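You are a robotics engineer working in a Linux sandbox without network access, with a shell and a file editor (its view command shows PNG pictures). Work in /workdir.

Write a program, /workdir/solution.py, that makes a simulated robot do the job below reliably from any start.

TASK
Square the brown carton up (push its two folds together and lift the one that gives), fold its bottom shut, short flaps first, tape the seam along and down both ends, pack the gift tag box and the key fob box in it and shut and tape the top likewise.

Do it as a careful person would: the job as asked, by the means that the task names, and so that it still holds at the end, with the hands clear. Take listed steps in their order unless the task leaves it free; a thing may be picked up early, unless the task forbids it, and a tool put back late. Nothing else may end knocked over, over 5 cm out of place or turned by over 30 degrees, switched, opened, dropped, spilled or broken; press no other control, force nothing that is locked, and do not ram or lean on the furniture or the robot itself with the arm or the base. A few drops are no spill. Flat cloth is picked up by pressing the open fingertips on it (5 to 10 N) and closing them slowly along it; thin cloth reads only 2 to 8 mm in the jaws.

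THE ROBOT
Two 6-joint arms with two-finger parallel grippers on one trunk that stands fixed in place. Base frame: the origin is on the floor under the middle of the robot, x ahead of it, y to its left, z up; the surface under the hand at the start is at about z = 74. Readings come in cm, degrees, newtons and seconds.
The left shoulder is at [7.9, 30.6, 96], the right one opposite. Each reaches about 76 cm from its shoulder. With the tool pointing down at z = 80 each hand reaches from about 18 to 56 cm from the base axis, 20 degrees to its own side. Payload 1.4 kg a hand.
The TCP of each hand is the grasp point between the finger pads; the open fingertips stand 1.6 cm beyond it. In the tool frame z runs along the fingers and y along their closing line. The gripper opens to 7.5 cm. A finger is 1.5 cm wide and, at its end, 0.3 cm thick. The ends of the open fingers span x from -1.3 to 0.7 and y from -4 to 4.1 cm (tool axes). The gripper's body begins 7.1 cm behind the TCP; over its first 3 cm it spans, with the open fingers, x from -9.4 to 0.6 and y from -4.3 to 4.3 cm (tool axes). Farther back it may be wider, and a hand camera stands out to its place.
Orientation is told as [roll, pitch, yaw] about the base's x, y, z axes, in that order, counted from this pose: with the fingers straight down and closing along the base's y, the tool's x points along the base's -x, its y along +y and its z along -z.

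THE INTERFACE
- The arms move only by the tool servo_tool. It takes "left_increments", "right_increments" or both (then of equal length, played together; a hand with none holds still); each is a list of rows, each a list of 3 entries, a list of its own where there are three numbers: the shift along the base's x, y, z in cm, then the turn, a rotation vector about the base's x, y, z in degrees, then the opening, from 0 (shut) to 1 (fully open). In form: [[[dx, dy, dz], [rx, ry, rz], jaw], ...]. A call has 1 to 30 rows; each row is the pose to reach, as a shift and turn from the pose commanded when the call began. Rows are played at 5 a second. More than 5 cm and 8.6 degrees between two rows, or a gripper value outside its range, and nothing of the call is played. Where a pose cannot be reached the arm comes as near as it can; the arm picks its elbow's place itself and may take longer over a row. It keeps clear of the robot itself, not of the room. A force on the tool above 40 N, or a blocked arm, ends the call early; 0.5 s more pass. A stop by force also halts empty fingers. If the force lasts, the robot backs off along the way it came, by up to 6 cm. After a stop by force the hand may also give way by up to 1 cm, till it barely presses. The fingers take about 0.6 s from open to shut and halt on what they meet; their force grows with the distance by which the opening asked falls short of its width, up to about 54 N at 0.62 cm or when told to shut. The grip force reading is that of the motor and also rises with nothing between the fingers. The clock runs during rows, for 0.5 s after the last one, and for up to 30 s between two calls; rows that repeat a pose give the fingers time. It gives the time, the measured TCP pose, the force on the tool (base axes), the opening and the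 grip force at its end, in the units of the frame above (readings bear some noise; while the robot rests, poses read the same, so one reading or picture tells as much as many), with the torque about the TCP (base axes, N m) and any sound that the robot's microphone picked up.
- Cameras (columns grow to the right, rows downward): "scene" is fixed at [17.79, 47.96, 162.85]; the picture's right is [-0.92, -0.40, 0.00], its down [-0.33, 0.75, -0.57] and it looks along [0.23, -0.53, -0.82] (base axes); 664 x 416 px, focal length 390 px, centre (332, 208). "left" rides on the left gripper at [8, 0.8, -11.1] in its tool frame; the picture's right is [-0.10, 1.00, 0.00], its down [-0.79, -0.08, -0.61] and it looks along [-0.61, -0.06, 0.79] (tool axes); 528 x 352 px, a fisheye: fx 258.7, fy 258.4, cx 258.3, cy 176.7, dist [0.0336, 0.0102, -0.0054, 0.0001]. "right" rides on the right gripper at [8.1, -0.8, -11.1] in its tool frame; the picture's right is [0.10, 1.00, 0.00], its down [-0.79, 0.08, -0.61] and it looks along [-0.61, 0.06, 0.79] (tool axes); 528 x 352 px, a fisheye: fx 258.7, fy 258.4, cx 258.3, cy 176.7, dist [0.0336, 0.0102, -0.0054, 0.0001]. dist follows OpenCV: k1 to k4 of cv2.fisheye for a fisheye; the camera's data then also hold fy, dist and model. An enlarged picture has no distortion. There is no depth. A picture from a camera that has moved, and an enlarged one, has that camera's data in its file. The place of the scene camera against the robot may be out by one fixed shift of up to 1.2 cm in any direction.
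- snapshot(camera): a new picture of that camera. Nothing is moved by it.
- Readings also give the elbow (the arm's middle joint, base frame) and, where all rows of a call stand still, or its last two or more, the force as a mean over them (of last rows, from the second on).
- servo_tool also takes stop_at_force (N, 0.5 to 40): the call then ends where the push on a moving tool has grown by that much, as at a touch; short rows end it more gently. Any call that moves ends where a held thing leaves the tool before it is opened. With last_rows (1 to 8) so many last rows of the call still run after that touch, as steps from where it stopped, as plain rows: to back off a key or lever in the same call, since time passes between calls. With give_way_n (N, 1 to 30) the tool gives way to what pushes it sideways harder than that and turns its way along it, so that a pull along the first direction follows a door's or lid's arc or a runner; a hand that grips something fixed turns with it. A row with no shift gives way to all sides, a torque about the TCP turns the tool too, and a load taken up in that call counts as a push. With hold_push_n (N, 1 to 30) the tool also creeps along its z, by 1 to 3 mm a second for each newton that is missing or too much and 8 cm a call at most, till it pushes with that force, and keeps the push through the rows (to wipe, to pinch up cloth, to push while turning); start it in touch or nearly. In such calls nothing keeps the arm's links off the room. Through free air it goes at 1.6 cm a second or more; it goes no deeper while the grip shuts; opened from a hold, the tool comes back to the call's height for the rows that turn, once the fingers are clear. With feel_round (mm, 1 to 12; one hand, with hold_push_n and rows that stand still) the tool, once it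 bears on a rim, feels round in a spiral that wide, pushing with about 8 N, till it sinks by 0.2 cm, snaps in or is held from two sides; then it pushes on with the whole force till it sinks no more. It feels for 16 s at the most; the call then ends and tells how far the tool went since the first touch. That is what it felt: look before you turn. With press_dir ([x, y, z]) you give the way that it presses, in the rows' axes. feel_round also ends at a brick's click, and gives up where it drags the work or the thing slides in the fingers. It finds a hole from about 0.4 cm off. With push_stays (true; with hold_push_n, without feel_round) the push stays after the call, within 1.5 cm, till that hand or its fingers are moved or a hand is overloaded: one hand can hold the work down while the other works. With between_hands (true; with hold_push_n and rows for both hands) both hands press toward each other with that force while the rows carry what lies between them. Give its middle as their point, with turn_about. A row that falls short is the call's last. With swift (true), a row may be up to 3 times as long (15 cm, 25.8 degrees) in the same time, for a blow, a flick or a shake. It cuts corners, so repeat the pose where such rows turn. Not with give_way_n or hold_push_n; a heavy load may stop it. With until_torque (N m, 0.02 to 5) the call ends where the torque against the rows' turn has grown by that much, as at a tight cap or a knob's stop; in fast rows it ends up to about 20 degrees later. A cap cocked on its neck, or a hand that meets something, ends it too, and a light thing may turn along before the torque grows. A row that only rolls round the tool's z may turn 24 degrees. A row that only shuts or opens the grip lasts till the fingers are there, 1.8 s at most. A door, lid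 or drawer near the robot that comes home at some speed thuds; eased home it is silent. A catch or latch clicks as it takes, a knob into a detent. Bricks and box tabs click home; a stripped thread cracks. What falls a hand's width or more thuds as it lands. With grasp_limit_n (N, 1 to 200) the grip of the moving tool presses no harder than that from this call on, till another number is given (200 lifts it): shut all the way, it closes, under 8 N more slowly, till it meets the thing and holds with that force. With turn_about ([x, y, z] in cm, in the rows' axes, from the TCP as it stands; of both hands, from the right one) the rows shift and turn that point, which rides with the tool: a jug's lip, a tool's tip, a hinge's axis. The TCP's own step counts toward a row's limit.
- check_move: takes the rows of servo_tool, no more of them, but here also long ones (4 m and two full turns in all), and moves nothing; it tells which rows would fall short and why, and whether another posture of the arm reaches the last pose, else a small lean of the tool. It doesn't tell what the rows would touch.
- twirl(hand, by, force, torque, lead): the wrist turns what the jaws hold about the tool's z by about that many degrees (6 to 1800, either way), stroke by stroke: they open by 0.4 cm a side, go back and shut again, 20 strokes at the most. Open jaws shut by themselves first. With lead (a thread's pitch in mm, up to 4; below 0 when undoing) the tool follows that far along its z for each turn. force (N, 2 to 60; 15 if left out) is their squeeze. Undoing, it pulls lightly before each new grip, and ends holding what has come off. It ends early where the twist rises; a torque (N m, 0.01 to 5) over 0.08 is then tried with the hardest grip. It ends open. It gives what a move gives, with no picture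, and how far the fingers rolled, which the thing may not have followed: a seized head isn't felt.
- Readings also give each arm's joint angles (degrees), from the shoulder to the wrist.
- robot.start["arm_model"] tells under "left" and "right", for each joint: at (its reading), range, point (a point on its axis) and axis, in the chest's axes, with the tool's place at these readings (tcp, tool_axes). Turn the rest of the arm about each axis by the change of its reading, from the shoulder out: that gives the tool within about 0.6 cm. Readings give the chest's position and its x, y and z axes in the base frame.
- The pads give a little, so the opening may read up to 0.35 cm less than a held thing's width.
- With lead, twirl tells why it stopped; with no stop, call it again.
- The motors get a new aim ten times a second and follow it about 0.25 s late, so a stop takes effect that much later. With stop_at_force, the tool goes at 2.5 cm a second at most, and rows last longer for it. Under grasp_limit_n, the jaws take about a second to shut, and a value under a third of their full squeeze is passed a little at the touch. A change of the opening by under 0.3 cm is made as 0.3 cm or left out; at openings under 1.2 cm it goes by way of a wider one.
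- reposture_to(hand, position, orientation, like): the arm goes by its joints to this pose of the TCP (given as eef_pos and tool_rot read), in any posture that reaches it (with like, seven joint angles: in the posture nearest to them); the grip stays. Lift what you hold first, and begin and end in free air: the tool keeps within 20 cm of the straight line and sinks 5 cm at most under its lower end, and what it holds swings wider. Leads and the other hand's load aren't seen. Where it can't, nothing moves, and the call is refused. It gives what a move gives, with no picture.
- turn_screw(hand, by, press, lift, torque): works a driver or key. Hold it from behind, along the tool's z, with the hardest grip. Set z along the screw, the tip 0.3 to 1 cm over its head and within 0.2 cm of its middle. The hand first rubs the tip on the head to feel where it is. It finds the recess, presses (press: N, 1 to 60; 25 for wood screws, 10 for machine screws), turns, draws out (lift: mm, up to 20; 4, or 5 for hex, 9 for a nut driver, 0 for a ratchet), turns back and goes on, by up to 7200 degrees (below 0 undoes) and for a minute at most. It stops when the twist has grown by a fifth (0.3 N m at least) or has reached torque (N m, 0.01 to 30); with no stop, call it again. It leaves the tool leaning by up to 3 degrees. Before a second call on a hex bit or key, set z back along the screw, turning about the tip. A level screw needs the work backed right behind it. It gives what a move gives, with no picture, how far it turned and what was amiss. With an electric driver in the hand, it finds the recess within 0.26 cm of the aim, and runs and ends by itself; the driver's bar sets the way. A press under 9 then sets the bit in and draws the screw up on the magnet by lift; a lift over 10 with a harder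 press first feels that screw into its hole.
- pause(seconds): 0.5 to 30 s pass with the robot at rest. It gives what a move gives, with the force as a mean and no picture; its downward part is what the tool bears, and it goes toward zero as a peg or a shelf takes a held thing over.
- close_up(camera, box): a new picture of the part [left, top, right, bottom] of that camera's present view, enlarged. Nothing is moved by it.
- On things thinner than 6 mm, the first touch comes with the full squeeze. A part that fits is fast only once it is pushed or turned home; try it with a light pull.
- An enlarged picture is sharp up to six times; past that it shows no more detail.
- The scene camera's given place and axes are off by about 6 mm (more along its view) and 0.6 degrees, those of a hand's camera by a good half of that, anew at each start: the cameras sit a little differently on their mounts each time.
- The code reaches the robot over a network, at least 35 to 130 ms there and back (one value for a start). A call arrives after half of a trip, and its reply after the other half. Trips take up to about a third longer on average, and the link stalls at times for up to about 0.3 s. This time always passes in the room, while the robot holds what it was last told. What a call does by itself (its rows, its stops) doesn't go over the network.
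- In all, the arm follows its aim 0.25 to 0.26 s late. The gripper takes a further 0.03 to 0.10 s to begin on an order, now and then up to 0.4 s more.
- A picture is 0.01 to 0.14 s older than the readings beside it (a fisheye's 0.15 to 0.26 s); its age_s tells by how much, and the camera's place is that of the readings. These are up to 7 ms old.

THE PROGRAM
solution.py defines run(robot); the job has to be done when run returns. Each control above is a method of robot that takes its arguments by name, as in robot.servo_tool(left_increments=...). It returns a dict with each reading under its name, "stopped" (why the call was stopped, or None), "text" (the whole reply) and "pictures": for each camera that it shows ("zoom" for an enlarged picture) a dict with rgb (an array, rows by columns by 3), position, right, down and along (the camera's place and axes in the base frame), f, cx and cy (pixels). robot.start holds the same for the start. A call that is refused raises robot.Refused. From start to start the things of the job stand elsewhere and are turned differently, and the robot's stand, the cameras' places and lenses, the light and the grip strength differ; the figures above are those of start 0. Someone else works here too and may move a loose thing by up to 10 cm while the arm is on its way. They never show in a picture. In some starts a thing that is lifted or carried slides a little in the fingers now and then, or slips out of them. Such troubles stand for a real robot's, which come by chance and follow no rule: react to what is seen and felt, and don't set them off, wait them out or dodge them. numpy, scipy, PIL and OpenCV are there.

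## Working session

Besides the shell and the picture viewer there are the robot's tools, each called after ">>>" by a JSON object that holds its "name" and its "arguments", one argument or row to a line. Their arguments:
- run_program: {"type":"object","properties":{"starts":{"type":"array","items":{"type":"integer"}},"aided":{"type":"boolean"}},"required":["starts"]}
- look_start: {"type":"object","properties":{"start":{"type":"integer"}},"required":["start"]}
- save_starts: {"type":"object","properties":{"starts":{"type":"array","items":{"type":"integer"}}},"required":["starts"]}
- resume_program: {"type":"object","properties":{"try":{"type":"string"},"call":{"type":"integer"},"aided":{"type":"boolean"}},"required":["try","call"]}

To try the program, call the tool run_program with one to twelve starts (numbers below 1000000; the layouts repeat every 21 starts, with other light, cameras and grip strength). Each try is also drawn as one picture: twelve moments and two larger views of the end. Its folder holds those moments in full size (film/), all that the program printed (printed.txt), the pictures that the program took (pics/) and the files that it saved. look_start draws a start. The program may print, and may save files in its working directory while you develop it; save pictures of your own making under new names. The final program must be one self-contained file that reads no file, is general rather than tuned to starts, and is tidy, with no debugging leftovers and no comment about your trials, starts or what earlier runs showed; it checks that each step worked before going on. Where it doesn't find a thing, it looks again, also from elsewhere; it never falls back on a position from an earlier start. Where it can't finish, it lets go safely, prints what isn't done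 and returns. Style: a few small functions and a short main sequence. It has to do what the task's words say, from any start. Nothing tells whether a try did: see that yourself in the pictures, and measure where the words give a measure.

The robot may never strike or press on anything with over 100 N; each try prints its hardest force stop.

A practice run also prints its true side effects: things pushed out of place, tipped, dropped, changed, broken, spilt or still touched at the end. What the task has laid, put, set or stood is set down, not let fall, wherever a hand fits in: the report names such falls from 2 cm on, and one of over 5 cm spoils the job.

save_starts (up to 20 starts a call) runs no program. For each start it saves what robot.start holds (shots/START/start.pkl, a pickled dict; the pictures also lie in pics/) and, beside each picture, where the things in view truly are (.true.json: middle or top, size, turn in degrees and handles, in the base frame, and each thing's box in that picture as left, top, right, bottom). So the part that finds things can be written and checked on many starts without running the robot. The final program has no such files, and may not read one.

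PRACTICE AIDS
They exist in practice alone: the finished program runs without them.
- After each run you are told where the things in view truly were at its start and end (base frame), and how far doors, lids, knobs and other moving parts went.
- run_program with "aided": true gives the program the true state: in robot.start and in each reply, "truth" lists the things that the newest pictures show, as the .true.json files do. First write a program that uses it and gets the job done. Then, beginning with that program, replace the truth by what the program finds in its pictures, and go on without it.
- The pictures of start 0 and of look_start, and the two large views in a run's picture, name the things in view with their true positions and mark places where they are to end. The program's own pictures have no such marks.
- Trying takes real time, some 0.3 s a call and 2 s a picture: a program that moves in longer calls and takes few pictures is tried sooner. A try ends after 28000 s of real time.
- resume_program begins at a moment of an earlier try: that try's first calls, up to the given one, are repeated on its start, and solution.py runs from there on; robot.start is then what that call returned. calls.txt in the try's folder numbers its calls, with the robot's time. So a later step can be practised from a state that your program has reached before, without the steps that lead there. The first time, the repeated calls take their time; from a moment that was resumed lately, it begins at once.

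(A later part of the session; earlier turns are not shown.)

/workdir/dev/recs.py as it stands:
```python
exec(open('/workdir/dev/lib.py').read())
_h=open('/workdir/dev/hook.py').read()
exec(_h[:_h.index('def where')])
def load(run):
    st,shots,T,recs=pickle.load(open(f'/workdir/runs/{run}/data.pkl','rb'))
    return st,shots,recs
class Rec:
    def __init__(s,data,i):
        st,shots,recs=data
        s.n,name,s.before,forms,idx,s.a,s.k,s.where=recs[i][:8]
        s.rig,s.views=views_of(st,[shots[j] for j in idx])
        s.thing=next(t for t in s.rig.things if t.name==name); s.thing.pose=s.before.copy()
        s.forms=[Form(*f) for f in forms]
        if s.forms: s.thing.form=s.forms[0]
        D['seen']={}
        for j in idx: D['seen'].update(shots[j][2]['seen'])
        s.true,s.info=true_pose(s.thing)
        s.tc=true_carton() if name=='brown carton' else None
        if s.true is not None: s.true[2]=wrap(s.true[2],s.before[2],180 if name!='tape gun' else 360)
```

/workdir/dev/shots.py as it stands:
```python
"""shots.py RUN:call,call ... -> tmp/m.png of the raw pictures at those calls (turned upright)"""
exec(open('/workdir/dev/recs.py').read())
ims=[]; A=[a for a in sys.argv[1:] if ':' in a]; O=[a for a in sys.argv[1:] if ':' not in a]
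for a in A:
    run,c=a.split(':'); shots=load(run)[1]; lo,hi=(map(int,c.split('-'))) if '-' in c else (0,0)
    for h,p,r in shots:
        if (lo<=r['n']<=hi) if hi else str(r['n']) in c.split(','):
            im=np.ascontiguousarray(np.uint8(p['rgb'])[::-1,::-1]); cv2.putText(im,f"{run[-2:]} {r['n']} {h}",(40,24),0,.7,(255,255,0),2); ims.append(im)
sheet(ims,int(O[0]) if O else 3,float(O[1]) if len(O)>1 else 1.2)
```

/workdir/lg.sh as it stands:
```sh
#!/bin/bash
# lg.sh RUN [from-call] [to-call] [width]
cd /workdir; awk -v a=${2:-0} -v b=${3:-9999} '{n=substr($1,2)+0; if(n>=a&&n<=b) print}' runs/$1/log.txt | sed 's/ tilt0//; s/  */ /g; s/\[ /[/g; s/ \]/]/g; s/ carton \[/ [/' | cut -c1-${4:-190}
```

>>> {"name": "run_program", "arguments": {
  "starts": [33,38,42,43,44,45,46,47],
  "aided": true
}}

```text
start 33: the program ran to its end; ended at 622 s after 347 calls; force stops 0; side effects: none; picture: runs/127_start33/film.png
truly, at the start (base frame, cm): brown carton middle [47.9, -15.3, 74.2], turned -79.0 degrees; gift tag box middle [63.3, -0.5, 77.7], turned 82.0 degrees; brown carton inside top [43.6, -16.1, 81.8], turned -79.0 degrees; key fob box middle [51.3, 10.9, 77.0], turned -20.0 degrees; brown carton front bottom flap middle [39.2, -17.0, 74.2], turned to 0.0 degrees (shut 90.0, open 0.0); brown carton left bottom flap middle [38.9, -13.4, 74.8], turned to 0.0 degrees (shut 90.0, open 0.0); brown carton back bottom flap middle [42.0, -31.7, 75.1], turned to 0.0 degrees (shut 90.0, open 0.0); brown carton left wall middle [47.3, -11.8, 74.8], turned to 2.0 degrees (shut 90.0, open 0.0); brown carton back wall middle [50.7, -30.0, 75.1], turned to 178.0 degrees (shut 90.0, open 0.0); brown carton left top flap middle [55.6, -10.3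, 74.8], turned to 0.0 degrees (shut 90.0, open 0.0); brown carton front top flap middle [56.7, -13.6, 74.2], turned to 0.0 degrees (shut 90.0, open 0.0); brown carton back top flap middle [59.5, -28.4, 75.1], turned to 0.0 degrees (shut 90.0, open 0.0); blue tape gun middle [51.2, -56.3, 76.9], turned 8.0 degrees
truly, at the end (base frame, cm): brown carton middle [41.9, -9.0, 86.6], turned -17.0 degrees; gift tag box middle [61.4, 12.3, 77.7], turned 79.0 degrees; brown carton inside top [44.2, -1.7, 91.1], turned -17.0 degrees; key fob box middle [60.6, 21.2, 77.0], turned 78.0 degrees; brown carton front bottom flap middle [42.9, -6.1, 94.0], turned to 53.3 degrees (shut 90.0, open 0.0); brown carton right bottom flap middle [51.6, -3.8, 91.0], turned to 95.5 degrees (shut 90.0, open 0.0); brown carton right wall middle [55.2, -5.1, 86.6], turned to 87.6 degrees (shut 90.0, open 0.0); brown carton left bottom flap middle [37.4, 0.3, 91.0], turned to 95.4 degrees (shut 90.0, open 0.0); brown carton back bottom flap middle [46.2, 2.6, 94.0], turned to 53.3 degrees (shut 90.0, open 0.0); brown carton front top flap middle [41.9, -9.0, 77.8], turned to -0.0 degrees (shut 90.0, open 0.0); brown carton left wall middle [33.8, 1.6, 86.6], turned to 87.6 degrees (shut 90.0, open 0.0); brown carton right top flap middle [55.1, -5.1, 78.2], turned to 0.8 degrees (shut 90.0, open 0.0); brown carton back wall middle [47.1, 5.5, 86.6], turned to 92.4 degrees (shut 90.0, open 0.0); blue tape gun middle [71.7, -18.8, 76.7], turned 96.0 degrees; brown carton left top flap middle [33.9, 1.6, 78.2], turned to 1.2 degrees (shut 90.0, open 0.0)
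truly, parts that move: brown carton front bottom flap turns from 90 (shut) to 0 (open) degrees: 0 at the start, -0.7 to 90.4 on the way, 53.3 at the end; brown carton left bottom flap turns from 90 (shut) to 0 (open) degrees: 0 at the start, 0 to 166.7 on the way, 95.4 at the end; brown carton back bottom flap turns from 90 (shut) to 0 (open) degrees: 0 at the start, -0.7 to 90.5 on the way, 53.3 at the end; brown carton left wall turns from 90 (shut) to 0 (open) degrees: 2 at the start, 2 to 135 on the way, 87.6 at the end; brown carton back wall turns from 90 (shut) to 0 (open) degrees: 178 at the start, 45 to 178 on the way, 92.4 at the end; brown carton left top flap turns from 90 (shut) to 0 (open) degrees: 0 at the start, 0 to 3.3 on the way, 1.2 at the end; brown carton front top flap turns from 90 (shut) to 0 (open) degrees: 0 at the start, -0.7 to 1.6 on the way, -0 at the end; brown carton back top flap turns from 90 (shut) to 0 (open) degrees: 0 at the start, -0.8 to 3 on the way, 1.2 at the end
[287] Trouble: stopped in row 28 (right hand): the held thing left the tool; the commanded pose is now the measured one
[308] Trouble: the tape gun may have been moved
[322] Trouble: the tape gun isn't to be seen
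[331] Trouble: the tape gun isn't in the fingers
[345] Trouble: the tape gun isn't to be seen
[347] Not done: taping the bottom, packing the boxes, folding the top shut, taping the top

start 38: the program ran to its end; ended at 1137 s after 614 calls; force stops 0; side effects: none; picture: runs/127_start38/film.png
truly, at the start (base frame, cm): brown carton middle [47.9, -5.7, 74.2], turned -85.0 degrees; gift tag box middle [53.7, 12.8, 77.7], turned -113.0 degrees; brown carton inside top [43.4, -6.2, 81.8], turned -85.0 degrees; key fob box middle [55.2, 25.8, 77.0], turned -150.0 degrees; brown carton left bottom flap middle [39.1, -3.0, 74.8], turned to 0.0 degrees (shut 90.0, open 0.0); brown carton front bottom flap middle [39.0, -6.6, 74.2], turned to 0.0 degrees (shut 90.0, open 0.0); brown carton back bottom flap middle [40.5, -21.5, 75.1], turned to 0.0 degrees (shut 90.0, open 0.0); brown carton left wall middle [47.6, -2.2, 74.8], turned to 2.0 degrees (shut 90.0, open 0.0); brown carton back wall middle [49.3, -20.7, 75.1], turned to 178.0 degrees (shut 90.0, open 0.0); brown carton left top flap middle [56.0, -1.4, 74.8], turned to 0.0 degrees (shut 90.0, open 0.0); brown carton front top flap middle [56.7, -4.9, 74.2], turned to 0.0 degrees (shut 90.0, open 0.0); brown carton back top flap middle [58.1, -19.8, 75.1], turned to 0.0 degrees (shut 90.0, open 0.0)
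truly, at the end (base frame, cm): brown carton middle [42.7, -9.6, 79.2], turned 161.0 degrees; brown carton front top flap middle [44.0, -6.0, 84.3], turned to 90.2 degrees (shut 90.0, open 0.0); brown carton right top flap middle [38.2, 0.2, 83.6], turned to 95.3 degrees (shut 90.0, open 0.0); brown carton right wall middle [34.6, 1.4, 79.2], turned to 89.1 degrees (shut 90.0, open 0.0); brown carton back top flap middle [46.4, 1.4, 84.3], turned to 90.3 degrees (shut 90.0, open 0.0); brown carton left top flap middle [52.1, -4.8, 83.9], turned to 90.0 degrees (shut 90.0, open 0.0); brown carton back wall middle [47.6, 5.0, 79.2], turned to 90.9 degrees (shut 90.0, open 0.0)
truly, parts that move: brown carton left bottom flap turns from 90 (shut) to 0 (open) degrees: 0 at the start, 0 to 167.1 on the way, 89.7 at the end; brown carton front bottom flap turns from 90 (shut) to 0 (open) degrees: 0 at the start, -0.6 to 90.4 on the way, 90 at the end; brown carton back bottom flap turns from 90 (shut) to 0 (open) degrees: 0 at the start, -2.1 to 90.5 on the way, 90 at the end; brown carton left wall turns from 90 (shut) to 0 (open) degrees: 2 at the start, 2 to 135 on the way, 89.1 at the end; brown carton back wall turns from 90 (shut) to 0 (open) degrees: 178 at the start, 45 to 178 on the way, 90.9 at the end; brown carton left top flap turns from 90 (shut) to 0 (open) degrees: 0 at the start, 0 to 99.1 on the way, 90 at the end; brown carton front top flap turns from 90 (shut) to 0 (open) degrees: 0 at the start, -1.6 to 90.3 on the way, 90.2 at the end; brown carton back top flap turns from 90 (shut) to 0 (open) degrees: 0 at the start, -1.1 to 90.4 on the way, 90.3 at the end
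[71] Trouble: the gift tag box may have been moved
[301] Trouble: the tape gun has slid in the fingers
[614] Done.

start 42: the program ran to its end; ended at 1204 s after 650 calls; force stops 0; side effects: none; picture: runs/127_start42/film.png
truly, at the start (base frame, cm): brown carton middle [45.4, -25.7, 74.2], turned -101.0 degrees; gift tag box middle [63.6, -5.3, 77.7], turned -51.0 degrees; brown carton inside top [41.1, -24.9, 81.8], turned -101.0 degrees; key fob box middle [57.7, 8.7, 77.0], turned 59.0 degrees; brown carton back bottom flap middle [33.8, -38.7, 75.1], turned to 0.0 degrees (shut 90.0, open 0.0); brown carton front bottom flap middle [36.7, -24.0, 74.2], turned to 0.0 degrees (shut 90.0, open 0.0); brown carton back wall middle [42.5, -40.4, 75.1], turned to 178.0 degrees (shut 90.0, open 0.0); brown carton left bottom flap middle [37.8, -20.6, 74.8], turned to 0.0 degrees (shut 90.0, open 0.0); brown carton left wall middle [46.1, -22.3, 74.8], turned to 2.0 degrees (shut 90.0, open 0.0); brown carton back top flap middle [51.2, -42.2, 75.1], turned to 0.0 degrees (shut 90.0, open 0.0); brown carton front top flap middle [54.2, -27.5, 74.2], turned to 0.0 degrees (shut 90.0, open 0.0); brown carton left top flap middle [54.5, -24.0, 74.8], turned to 0.0 degrees (shut 90.0, open 0.0); blue tape gun middle [52.9, -59.8, 76.9], turned 7.0 degrees
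truly, at the end (base frame, cm): brown carton middle [41.9, -10.5, 79.2], turned 159.0 degrees; brown carton front top flap middle [43.3, -6.9, 84.3], turned to 90.2 degrees (shut 90.0, open 0.0); brown carton right top flap middle [37.7, -0.6, 83.6], turned to 95.1 degrees (shut 90.0, open 0.0); brown carton right wall middle [34.2, 0.8, 79.2], turned to 89.2 degrees (shut 90.0, open 0.0); brown carton back top flap middle [45.9, 0.4, 84.3], turned to 90.3 degrees (shut 90.0, open 0.0); brown carton left top flap middle [51.5, -5.9, 83.9], turned to 90.0 degrees (shut 90.0, open 0.0); brown carton back wall middle [47.3, 3.9, 79.2], turned to 90.8 degrees (shut 90.0, open 0.0)
truly, parts that move: brown carton back bottom flap turns from 90 (shut) to 0 (open) degrees: 0 at the start, -1.1 to 90.5 on the way, 90 at the end; brown carton front bottom flap turns from 90 (shut) to 0 (open) degrees: 0 at the start, 0 to 90.4 on the way, 90 at the end; brown carton back wall turns from 90 (shut) to 0 (open) degrees: 178 at the start, 45 to 178 on the way, 90.8 at the end; brown carton left bottom flap turns from 90 (shut) to 0 (open) degrees: 0 at the start, 0 to 168.6 on the way, 89.7 at the end; brown carton left wall turns from 90 (shut) to 0 (open) degrees: 2 at the start, 2 to 135 on the way, 89.2 at the end; brown carton back top flap turns from 90 (shut) to 0 (open) degrees: 0 at the start, -1.2 to 90.3 on the way, 90.3 at the end; brown carton front top flap turns from 90 (shut) to 0 (open) degrees: 0 at the start, -1.4 to 90.3 on the way, 90.2 at the end; brown carton left top flap turns from 90 (shut) to 0 (open) degrees: 0 at the start, 0 to 90.7 on the way, 90 at the end
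[300] Trouble: the tape doesn't take
[483] Trouble: stopped in row 7 (left hand): the held thing left the tool; the commanded pose is now the measured one
[641] Trouble: right hand out of reach, approached as far as the arm can: row 1 (row 1: the arm can't take that pose from this posture; short by 0.0 cm and 3.0 degrees)
[650] Done.

start 43: the program ran to its end; ended at 1084 s after 581 calls; force stops 0; side effects: none; picture: runs/127_start43/film.png
truly, at the start (base frame, cm): brown carton middle [44.4, -16.6, 74.2], turned -104.0 degrees; gift tag box middle [51.8, 1.7, 77.7], turned 69.0 degrees; brown carton inside top [40.1, -15.5, 81.8], turned -104.0 degrees; key fob box middle [52.6, 12.9, 77.0], turned -109.0 degrees; brown carton back bottom flap middle [32.2, -29.0, 75.1], turned to 0.0 degrees (shut 90.0, open 0.0); brown carton front bottom flap middle [35.8, -14.5, 74.2], turned to 0.0 degrees (shut 90.0, open 0.0); brown carton left bottom flap middle [37.0, -11.1, 74.8], turned to 0.0 degrees (shut 90.0, open 0.0); brown carton back wall middle [40.8, -31.1, 75.1], turned to 178.0 degrees (shut 90.0, open 0.0); brown carton left wall middle [45.2, -13.1, 74.8], turned to 2.0 degrees (shut 90.0, open 0.0); brown carton back top flap middle [49.5, -33.2, 75.1], turned to 0.0 degrees (shut 90.0, open 0.0); brown carton front top flap middle [53.0, -18.7, 74.2], turned to 0.0 degrees (shut 90.0, open 0.0); brown carton left top flap middle [53.5, -15.2, 74.8], turned to 0.0 degrees (shut 90.0, open 0.0); blue tape gun middle [47.1, -56.3, 76.9], turned 0.0 degrees
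truly, at the end (base frame, cm): brown carton middle [42.2, -9.5, 79.2], turned 161.0 degrees; brown carton front top flap middle [43.5, -5.9, 84.3], turned to 90.1 degrees (shut 90.0, open 0.0); brown carton right top flap middle [37.8, 0.3, 83.6], turned to 95.3 degrees (shut 90.0, open 0.0); brown carton right wall middle [34.2, 1.5, 79.2], turned to 89.2 degrees (shut 90.0, open 0.0); brown carton back top flap middle [45.9, 1.4, 84.3], turned to 90.3 degrees (shut 90.0, open 0.0); brown carton left top flap middle [51.6, -4.7, 83.9], turned to 90.0 degrees (shut 90.0, open 0.0); brown carton back wall middle [47.2, 5.0, 79.2], turned to 90.8 degrees (shut 90.0, open 0.0)
truly, parts that move: brown carton back bottom flap turns from 90 (shut) to 0 (open) degrees: 0 at the start, -2.8 to 90.5 on the way, 90 at the end; brown carton front bottom flap turns from 90 (shut) to 0 (open) degrees: 0 at the start, 0 to 90.5 on the way, 90 at the end; brown carton left bottom flap turns from 90 (shut) to 0 (open) degrees: 0 at the start, 0 to 168.4 on the way, 89.7 at the end; brown carton back wall turns from 90 (shut) to 0 (open) degrees: 178 at the start, 45 to 178 on the way, 90.8 at the end; brown carton left wall turns from 90 (shut) to 0 (open) degrees: 2 at the start, 2 to 135 on the way, 89.2 at the end; brown carton back top flap turns from 90 (shut) to 0 (open) degrees: 0 at the start, -0.9 to 90.3 on the way, 90.3 at the end; brown carton front top flap turns from 90 (shut) to 0 (open) degrees: 0 at the start, -1.3 to 90.3 on the way, 90.1 at the end; brown carton left top flap turns from 90 (shut) to 0 (open) degrees: 0 at the start, 0 to 92.6 on the way, 90 at the end
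[55] Trouble: the key fob box isn't in the fingers
[581] Done.

start 44: the program ran to its end; ended at 1120 s after 587 calls; force stops 0; side effects: none; picture: runs/127_start44/film.png
truly, at the start (base frame, cm): brown carton middle [52.4, -11.4, 74.2], turned -90.0 degrees; gift tag box middle [65.0, 11.3, 77.7], turned -63.0 degrees; brown carton inside top [48.0, -11.4, 81.8], turned -90.0 degrees; key fob box middle [49.6, 19.3, 77.0], turned -171.0 degrees; brown carton front bottom flap middle [43.5, -11.3, 74.2], turned to 0.0 degrees (shut 90.0, open 0.0); brown carton left bottom flap middle [43.9, -7.8, 74.8], turned to 0.0 degrees (shut 90.0, open 0.0); brown carton back bottom flap middle [43.5, -26.3, 75.1], turned to 0.0 degrees (shut 90.0, open 0.0); brown carton left wall middle [52.4, -7.9, 74.8], turned to 2.0 degrees (shut 90.0, open 0.0); brown carton back wall middle [52.4, -26.4, 75.1], turned to 178.0 degrees (shut 90.0, open 0.0); brown carton left top flap middle [60.9, -7.9, 74.8], turned to 0.0 degrees (shut 90.0, open 0.0); brown carton front top flap middle [61.3, -11.4, 74.2], turned to 0.0 degrees (shut 90.0, open 0.0); brown carton back top flap middle [61.2, -26.4, 75.1], turned to 0.0 degrees (shut 90.0, open 0.0)
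truly, at the end (base frame, cm): brown carton middle [42.1, -9.7, 79.2], turned 159.0 degrees; brown carton front top flap middle [43.5, -6.2, 84.3], turned to 90.1 degrees (shut 90.0, open 0.0); brown carton right top flap middle [38.0, 0.2, 83.6], turned to 95.4 degrees (shut 90.0, open 0.0); brown carton right wall middle [34.4, 1.6, 79.2], turned to 89.3 degrees (shut 90.0, open 0.0); brown carton back top flap middle [46.2, 1.1, 84.3], turned to 90.3 degrees (shut 90.0, open 0.0); brown carton back wall middle [47.5, 4.7, 79.2], turned to 90.7 degrees (shut 90.0, open 0.0)
truly, parts that move: brown carton front bottom flap turns from 90 (shut) to 0 (open) degrees: 0 at the start, -0.5 to 90.4 on the way, 90 at the end; brown carton left bottom flap turns from 90 (shut) to 0 (open) degrees: 0 at the start, 0 to 167.4 on the way, 89.7 at the end; brown carton back bottom flap turns from 90 (shut) to 0 (open) degrees: 0 at the start, -0.4 to 90.5 on the way, 90 at the end; brown carton left wall turns from 90 (shut) to 0 (open) degrees: 2 at the start, 2 to 135 on the way, 89.3 at the end; brown carton back wall turns from 90 (shut) to 0 (open) degrees: 178 at the start, 45 to 178 on the way, 90.7 at the end; brown carton left top flap turns from 90 (shut) to 0 (open) degrees: 0 at the start, 0 to 98 on the way, 90 at the end; brown carton front top flap turns from 90 (shut) to 0 (open) degrees: 0 at the start, -2.4 to 90.3 on the way, 90.1 at the end; brown carton back top flap turns from 90 (shut) to 0 (open) degrees: 0 at the start, -1.2 to 90.4 on the way, 90.3 at the end
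[504] Trouble: the tape gun has slid in the fingers
[587] Done.

start 45: the program ran to its end; ended at 1128 s after 578 calls; force stops 0; side effects: none; picture: runs/127_start45/film.png
truly, at the start (base frame, cm): brown carton middle [48.5, -6.5, 74.2], turned -76.0 degrees; gift tag box middle [51.5, 14.9, 77.7], turned 88.0 degrees; brown carton inside top [44.2, -7.5, 81.8], turned -76.0 degrees; key fob box middle [45.7, 25.8, 77.0], turned -95.0 degrees; brown carton left bottom flap middle [39.4, -5.1, 74.8], turned to 0.0 degrees (shut 90.0, open 0.0); brown carton front bottom flap middle [39.9, -8.6, 74.2], turned to 0.0 degrees (shut 90.0, open 0.0); brown carton back bottom flap middle [43.4, -23.2, 75.1], turned to 0.0 degrees (shut 90.0, open 0.0); brown carton left wall middle [47.7, -3.1, 74.8], turned to 2.0 degrees (shut 90.0, open 0.0); brown carton back wall middle [52.0, -21.1, 75.1], turned to 178.0 degrees (shut 90.0, open 0.0); brown carton left top flap middle [55.9, -1.1, 74.8], turned to 0.0 degrees (shut 90.0, open 0.0); brown carton front top flap middle [57.1, -4.4, 74.2], turned to 0.0 degrees (shut 90.0, open 0.0); brown carton back top flap middle [60.7, -19.0, 75.1], turned to 0.0 degrees (shut 90.0, open 0.0)
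truly, at the end (base frame, cm): brown carton middle [42.4, -9.6, 79.2], turned 160.0 degrees; brown carton front top flap middle [43.8, -6.0, 84.3], turned to 90.1 degrees (shut 90.0, open 0.0); brown carton right top flap middle [38.1, 0.2, 83.5], turned to 95.6 degrees (shut 90.0, open 0.0); brown carton right wall middle [34.5, 1.5, 79.2], turned to 89.2 degrees (shut 90.0, open 0.0); brown carton back top flap middle [46.2, 1.3, 84.3], turned to 90.3 degrees (shut 90.0, open 0.0); brown carton left top flap middle [51.9, -4.9, 83.9], turned to 90.0 degrees (shut 90.0, open 0.0); brown carton back wall middle [47.5, 4.9, 79.2], turned to 90.8 degrees (shut 90.0, open 0.0)
truly, parts that move: brown carton left bottom flap turns from 90 (shut) to 0 (open) degrees: 0 at the start, 0 to 167.3 on the way, 89.7 at the end; brown carton front bottom flap turns from 90 (shut) to 0 (open) degrees: 0 at the start, 0 to 90.4 on the way, 90 at the end; brown carton back bottom flap turns from 90 (shut) to 0 (open) degrees: 0 at the start, -3.1 to 90.5 on the way, 90 at the end; brown carton left wall turns from 90 (shut) to 0 (open) degrees: 2 at the start, 2 to 135 on the way, 89.2 at the end; brown carton back wall turns from 90 (shut) to 0 (open) degrees: 178 at the start, 45 to 178 on the way, 90.8 at the end; brown carton left top flap turns from 90 (shut) to 0 (open) degrees: 0 at the start, 0 to 98.9 on the way, 90 at the end; brown carton front top flap turns from 90 (shut) to 0 (open) degrees: 0 at the start, -0.7 to 90.3 on the way, 90.1 at the end; brown carton back top flap turns from 90 (shut) to 0 (open) degrees: 0 at the start, -2.4 to 90.4 on the way, 90.3 at the end
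[578] Done.

start 46: the program ran to its end; ended at 1220 s after 631 calls; force stops 0; side effects: none; picture: runs/127_start46/film.png
truly, at the start (base frame, cm): brown carton middle [46.0, -15.9, 74.2], turned -81.0 degrees; gift tag box middle [52.9, 2.1, 77.7], turned -98.0 degrees; brown carton inside top [41.6, -16.5, 81.8], turned -81.0 degrees; key fob box middle [57.4, 15.0, 77.0], turned 171.0 degrees; brown carton front bottom flap middle [37.2, -17.2, 74.2], turned to 0.0 degrees (shut 90.0, open 0.0); brown carton left bottom flap middle [37.1, -13.7, 74.8], turned to 0.0 degrees (shut 90.0, open 0.0); brown carton back bottom flap middle [39.5, -32.0, 75.1], turned to 0.0 degrees (shut 90.0, open 0.0); brown carton left wall middle [45.5, -12.4, 74.8], turned to 2.0 degrees (shut 90.0, open 0.0); brown carton back wall middle [48.2, -30.7, 75.1], turned to 178.0 degrees (shut 90.0, open 0.0); brown carton left top flap middle [53.9, -11.1, 74.8], turned to 0.0 degrees (shut 90.0, open 0.0); brown carton front top flap middle [54.8, -14.5, 74.2], turned to 0.0 degrees (shut 90.0, open 0.0); brown carton back top flap middle [57.0, -29.3, 75.1], turned to 0.0 degrees (shut 90.0, open 0.0); blue tape gun middle [53.2, -53.8, 76.9], turned -8.0 degrees
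truly, at the end (base frame, cm): brown carton middle [42.9, -10.2, 79.2], turned 160.0 degrees; brown carton front top flap middle [44.1, -6.6, 84.3], turned to 90.2 degrees (shut 90.0, open 0.0); brown carton right top flap middle [38.4, -0.4, 83.6], turned to 94.9 degrees (shut 90.0, open 0.0); brown carton right wall middle [34.8, 0.8, 79.2], turned to 89.3 degrees (shut 90.0, open 0.0); brown carton back top flap middle [46.6, 0.8, 84.3], turned to 90.3 degrees (shut 90.0, open 0.0); brown carton left top flap middle [52.3, -5.4, 83.9], turned to 90.0 degrees (shut 90.0, open 0.0); brown carton back wall middle [47.8, 4.4, 79.2], turned to 90.7 degrees (shut 90.0, open 0.0)
truly, parts that move: brown carton front bottom flap turns from 90 (shut) to 0 (open) degrees: 0 at the start, -0.2 to 90.4 on the way, 90 at the end; brown carton left bottom flap turns from 90 (shut) to 0 (open) degrees: 0 at the start, 0 to 167.2 on the way, 89.7 at the end; brown carton back bottom flap turns from 90 (shut) to 0 (open) degrees: 0 at the start, -1.4 to 90.5 on the way, 90 at the end; brown carton left wall turns from 90 (shut) to 0 (open) degrees: 2 at the start, 2 to 135 on the way, 89.3 at the end; brown carton back wall turns from 90 (shut) to 0 (open) degrees: 178 at the start, 45 to 178 on the way, 90.7 at the end; brown carton left top flap turns from 90 (shut) to 0 (open) degrees: 0 at the start, 0 to 92.9 on the way, 90 at the end; brown carton front top flap turns from 90 (shut) to 0 (open) degrees: 0 at the start, -1 to 90.3 on the way, 90.2 at the end; brown carton back top flap turns from 90 (shut) to 0 (open) degrees: 0 at the start, -2.8 to 90.4 on the way, 90.3 at the end
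[78] Trouble: the key fob box may have been moved
[391] Trouble: the brown carton may have been moved
[473] Trouble: the key fob box isn't in the fingers
[631] Done.

start 47: the program ran to its end; ended at 1071 s after 565 calls; force stops 0; side effects: none; picture: runs/127_start47/film.png
truly, at the start (base frame, cm): gift tag box middle [51.6, -2.6, 77.7], turned 21.0 degrees; brown carton inside top [52.7, -24.6, 81.8], turned -117.0 degrees; key fob box middle [54.5, 11.8, 77.0], turned -142.0 degrees; brown carton back bottom flap middle [42.0, -36.0, 75.1], turned to 0.0 degrees (shut 90.0, open 0.0); brown carton right bottom flap middle [40.8, -39.3, 74.4], turned to -0.0 degrees (shut 90.0, open 0.0); brown carton front bottom flap middle [48.8, -22.6, 74.2], turned to 0.0 degrees (shut 90.0, open 0.0); brown carton left bottom flap middle [50.7, -19.7, 74.8], turned to 0.0 degrees (shut 90.0, open 0.0); brown carton back wall middle [49.9, -40.0, 75.1], turned to 178.0 degrees (shut 90.0, open 0.0); brown carton right wall middle [48.4, -43.2, 74.4], turned to 2.0 degrees (shut 90.0, open 0.0); brown carton left wall middle [58.3, -23.5, 74.8], turned to 2.0 degrees (shut 90.0, open 0.0); brown carton back top flap middle [57.9, -44.0, 75.1], turned to 0.0 degrees (shut 90.0, open 0.0); brown carton right top flap middle [55.9, -47.0, 74.4], turned to -0.0 degrees (shut 90.0, open 0.0)
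truly, at the end (base frame, cm): brown carton middle [42.5, -10.2, 79.2], turned 159.0 degrees; brown carton front top flap middle [43.8, -6.6, 84.3], turned to 90.2 degrees (shut 90.0, open 0.0); brown carton right top flap middle [38.2, -0.3, 83.6], turned to 94.8 degrees (shut 90.0, open 0.0); brown carton right wall middle [34.7, 1.0, 79.2], turned to 89.3 degrees (shut 90.0, open 0.0); brown carton back top flap middle [46.4, 0.7, 84.3], turned to 90.3 degrees (shut 90.0, open 0.0); brown carton left top flap middle [52.0, -5.6, 83.9], turned to 90.0 degrees (shut 90.0, open 0.0); brown carton back wall middle [47.8, 4.2, 79.2], turned to 90.7 degrees (shut 90.0, open 0.0)
truly, parts that move: brown carton back bottom flap turns from 90 (shut) to 0 (open) degrees: 0 at the start, -1.2 to 90.5 on the way, 90 at the end; brown carton right bottom flap turns from 90 (shut) to 0 (open) degrees: -0 at the start, -0 to 167.4 on the way, 91.7 at the end; brown carton front bottom flap turns from 90 (shut) to 0 (open) degrees: 0 at the start, -0.8 to 90.4 on the way, 90 at the end; brown carton left bottom flap turns from 90 (shut) to 0 (open) degrees: 0 at the start, 0 to 167.1 on the way, 89.7 at the end; brown carton back wall turns from 90 (shut) to 0 (open) degrees: 178 at the start, 45 to 178 on the way, 90.7 at the end; brown carton right wall turns from 90 (shut) to 0 (open) degrees: 2 at the start, 2 to 135 on the way, 89.3 at the end; brown carton left wall turns from 90 (shut) to 0 (open) degrees: 2 at the start, 2 to 135 on the way, 89.3 at the end; brown carton back top flap turns from 90 (shut) to 0 (open) degrees: 0 at the start, -1.2 to 90.3 on the way, 90.3 at the end
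[565] Done.
```

```bash
cd /workdir; ./lg.sh 127_start33 270 350 190; echo; ./lg.sh 127_start42 285 312 170; ./lg.sh 127_start42 470 500 170;  ./lg.sh 127_start42 630 650 170; sed -n 280,292p runs/127_start33/calls.txt
```

```text
[274 490s] confirm<shut_flaps #24 226/0.86 d0.1 st88,59,44,99 [44.9 -2.1 162.5] err [0.1 -0.1 0.2] z86.6 th87 FB42 RB96 BB44 LB96
[275 497s] shut_flaps l miss[-0.7 0.1 -0.4] [44.9 -1.7 -18.] z86.6 th87 FB90 RB96 BB90 LB95
[278 499s] find<shut_flaps #25 115/0.83 d0.5 st88,90,92,98 [44.8 -1.6 162.2] err [-0.1 0. 0.2] z86.6 th87 FB90 RB96 BB90 LB95
[281 504s] confirm<take #26 87/0.88 d0.4 gun [46.9 -46.3 -102.1] err [-0.1 -0.6 0.9] 
[287 522s] STOP travel<fetch_gun stopped in row 28 (right hand): the held thing left the tool; the commanded pose is now the measured one
[287 522s] travel<fetch_gun heard: thud
[287 522s] Trouble: stopped in row 28 (right hand): the held thing left the tool; the commanded pose is now the measured one
[294 531s] NOT FOUND find<tape_shut #27 0/0.00 d0.0 gun [61.6 -4.4 -0.1] err [-9.3 23.9 83.9] 
[297 536s] NOT FOUND find<tape_shut #28 34/0.28 d0.0 gun [61.6 -4.4 -0.1] err [-9.3 23.9 83.9] 
[300 540s] find<tape_shut #29 17/0.74 d21.1 gun [53.1 -23.7 -21.1] err [-17.8 4.6 62.9] 
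[303 545s] NOT FOUND find<tape_shut #30 25/0.25 d0.0 gun [53.1 -23.7 -21.1] err [-17.8 4.6 62.9] 
[308 557s] NOT FOUND confirm<take #31 28/0.35 d0.0 gun [53.1 -23.7 -21.1] err [-17.8 4.6 62.9] 
[308 557s] Trouble: the tape gun may have been moved
[313 563s] NOT FOUND find<relocate #32 16/0.21 d0.0 gun [53.1 -23.7 -21.1] err [-17.8 4.6 62.9] 
[316 568s] NOT FOUND find<relocate #33 20/0.19 d0.0 gun [53.1 -23.7 -21.1] err [-17.8 4.6 62.9] 
[319 573s] NOT FOUND find<relocate #34 17/0.16 d0.0 gun [53.1 -23.7 -21.1] err [-17.8 4.6 62.9] 
[322 579s] NOT FOUND find<relocate #35 27/0.31 d0.0 gun [53.1 -23.7 -21.1] err [-17.8 4.6 62.9] 
[322 579s] Trouble: the tape gun isn't to be seen
[329 590s] NOT FOUND confirm<take #36 27/0.34 d0.0 gun [53.1 -23.7 -21.1] err [-17.8 4.6 62.9] 
[331 595s] Trouble: the tape gun isn't in the fingers
[336 601s] NOT FOUND find<relocate #37 18/0.24 d0.0 gun [53.1 -23.7 -21.1] err [-17.8 4.6 62.9] 
[339 607s] NOT FOUND find<relocate #38 20/0.19 d0.0 gun [53.1 -23.7 -21.1] err [-17.8 4.6 62.9] 
[342 612s] NOT FOUND find<relocate #39 17/0.16 d0.0 gun [53.1 -23.7 -21.1] err [-17.8 4.6 62.9] 
[345 617s] NOT FOUND find<relocate #40 25/0.29 d0.0 gun [53.1 -23.7 -21.1] err [-17.8 4.6 62.9] 
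[345 617s] Trouble: the tape gun isn't to be seen
[347 622s] Not done: taping the bottom, packing the boxes, folding the top shut, taping the top

[287 500s] find<shut_flaps #26 105/0.77 d0.0 st88,90,91,98 [44.8 -2.4 161.8] err [0.4 -0. -0.6] z86.6 th87 FB90 RB96 BB90 BT3 LB96
[290 505s] confirm<take #27 93/0.89 d0.6 gun [47.1 -46.8 -96.5] err [-0.2 -0.6 0.5] 
[298 519s] seat 0.87 (array([9.2, 0.9, 1.4]), array([-0.1, -0.7, 2.]))
[299 523s] roller [-12.3 0. -4.6] push [5.7 -0.1 -0.4] axis [0.3 0.1] slope 88 slack 22 [44.4 -2.4 -17.6] z86.6 th
[300 526s] roller [-12. 0.3 -0.] push [5.6 -1.4 -0.9] axis [0.8 0.4] slope 89 slack 22 [44.4 -2.4 -17.6] z86.6 th
[300 526s] Trouble: the tape doesn't take
[308 543s] find<tape_shut #28 86/0.92 d0.6 gun [47. -47.5 -95.2] err [-0.3 -0.7 0.8] 
[477 864s] relocate<stage #50 78/1.00 d0.2 fob [43.2 21. 0.2] err [-0.4 0.4 -0.8] z77.0
[480 867s] confirm<take #51 74/1.00 d0.1 fob [43.3 20.9 0.4] err [-0.3 0.3 -0.6] z77.0
[483 875s] STOP lower_in<pack stopped in row 7 (left hand): the held thing left the tool; the commanded pose is now the measured one
[483 875s] Trouble: stopped in row 7 (left hand): the held thing left the tool; the commanded pose is now the measured one
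[493 885s] find<pack #52 301/0.87 d0.2 st92,-1,1,-0 [42.6 -1.8 90.2] err [0.3 -0.2 -0.4] z79.2 th87 FB90 RB92 BB90 LB90
[496 888s] find<stage #53 47/0.72 d3.9 fob [38.8 19.4 11.5] err [0.1 0.2 -0.5] z77.0
[631 1167s] find<tape_shut #66 346/0.88 d0.5 st92,89,89,98 [44.6 -3.3 158.5] err [0. -0.1 -0.4] z79.2 th89 FB90 FT90 RT95 BB90 BT90 LB90 LT90
[636 1177s] confirm<take #67 82/1.00 d0.5 gun [46.6 -47.5 -93.3] err [-0.3 -0.2 0.7] 
[641 1192s] grip<put_down right hand out of reach, approached as far as the arm can: row 1 (row 1: the arm can't take that pose from this posture; short by 0.0 cm and 3.0
[641 1192s] Trouble: right hand out of reach, approached as far as the arm can: row 1 (row 1: the arm can't take that pose from this posture; short by 0.0 cm and 3.0 degr
[648 1199s] find<relocate #68 63/0.76 d0.8 gun [43.6 -63.8 7.7] err [-0.8 -0.7 -0.3] 
[650 1204s] Done.
280 504.1 s pause
281 504.2 s snapshot
282 506.9 s servo_tool
283 508.9 s servo_tool
284 510.1 s pause
285 510.2 s snapshot
286 512.4 s servo_tool
287 522.0 s servo_tool
288 522.8 s reposture_to
289 524.6 s servo_tool
290 525.5 s reposture_to
291 527.4 s servo_tool
292 530.3 s servo_tool
```

```bash
cd /workdir; python3 dev/shots.py 127_start33:285-322 3 1.1; ls runs/127_start33/film
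```

```text
00_0s.png
01_21s.png
02_53s.png
03_78s.png
04_102s.png
05_148s.png
06_187s.png
07_269s.png
08_338s.png
09_424s.png
10_589s.png
11_622s.png
```

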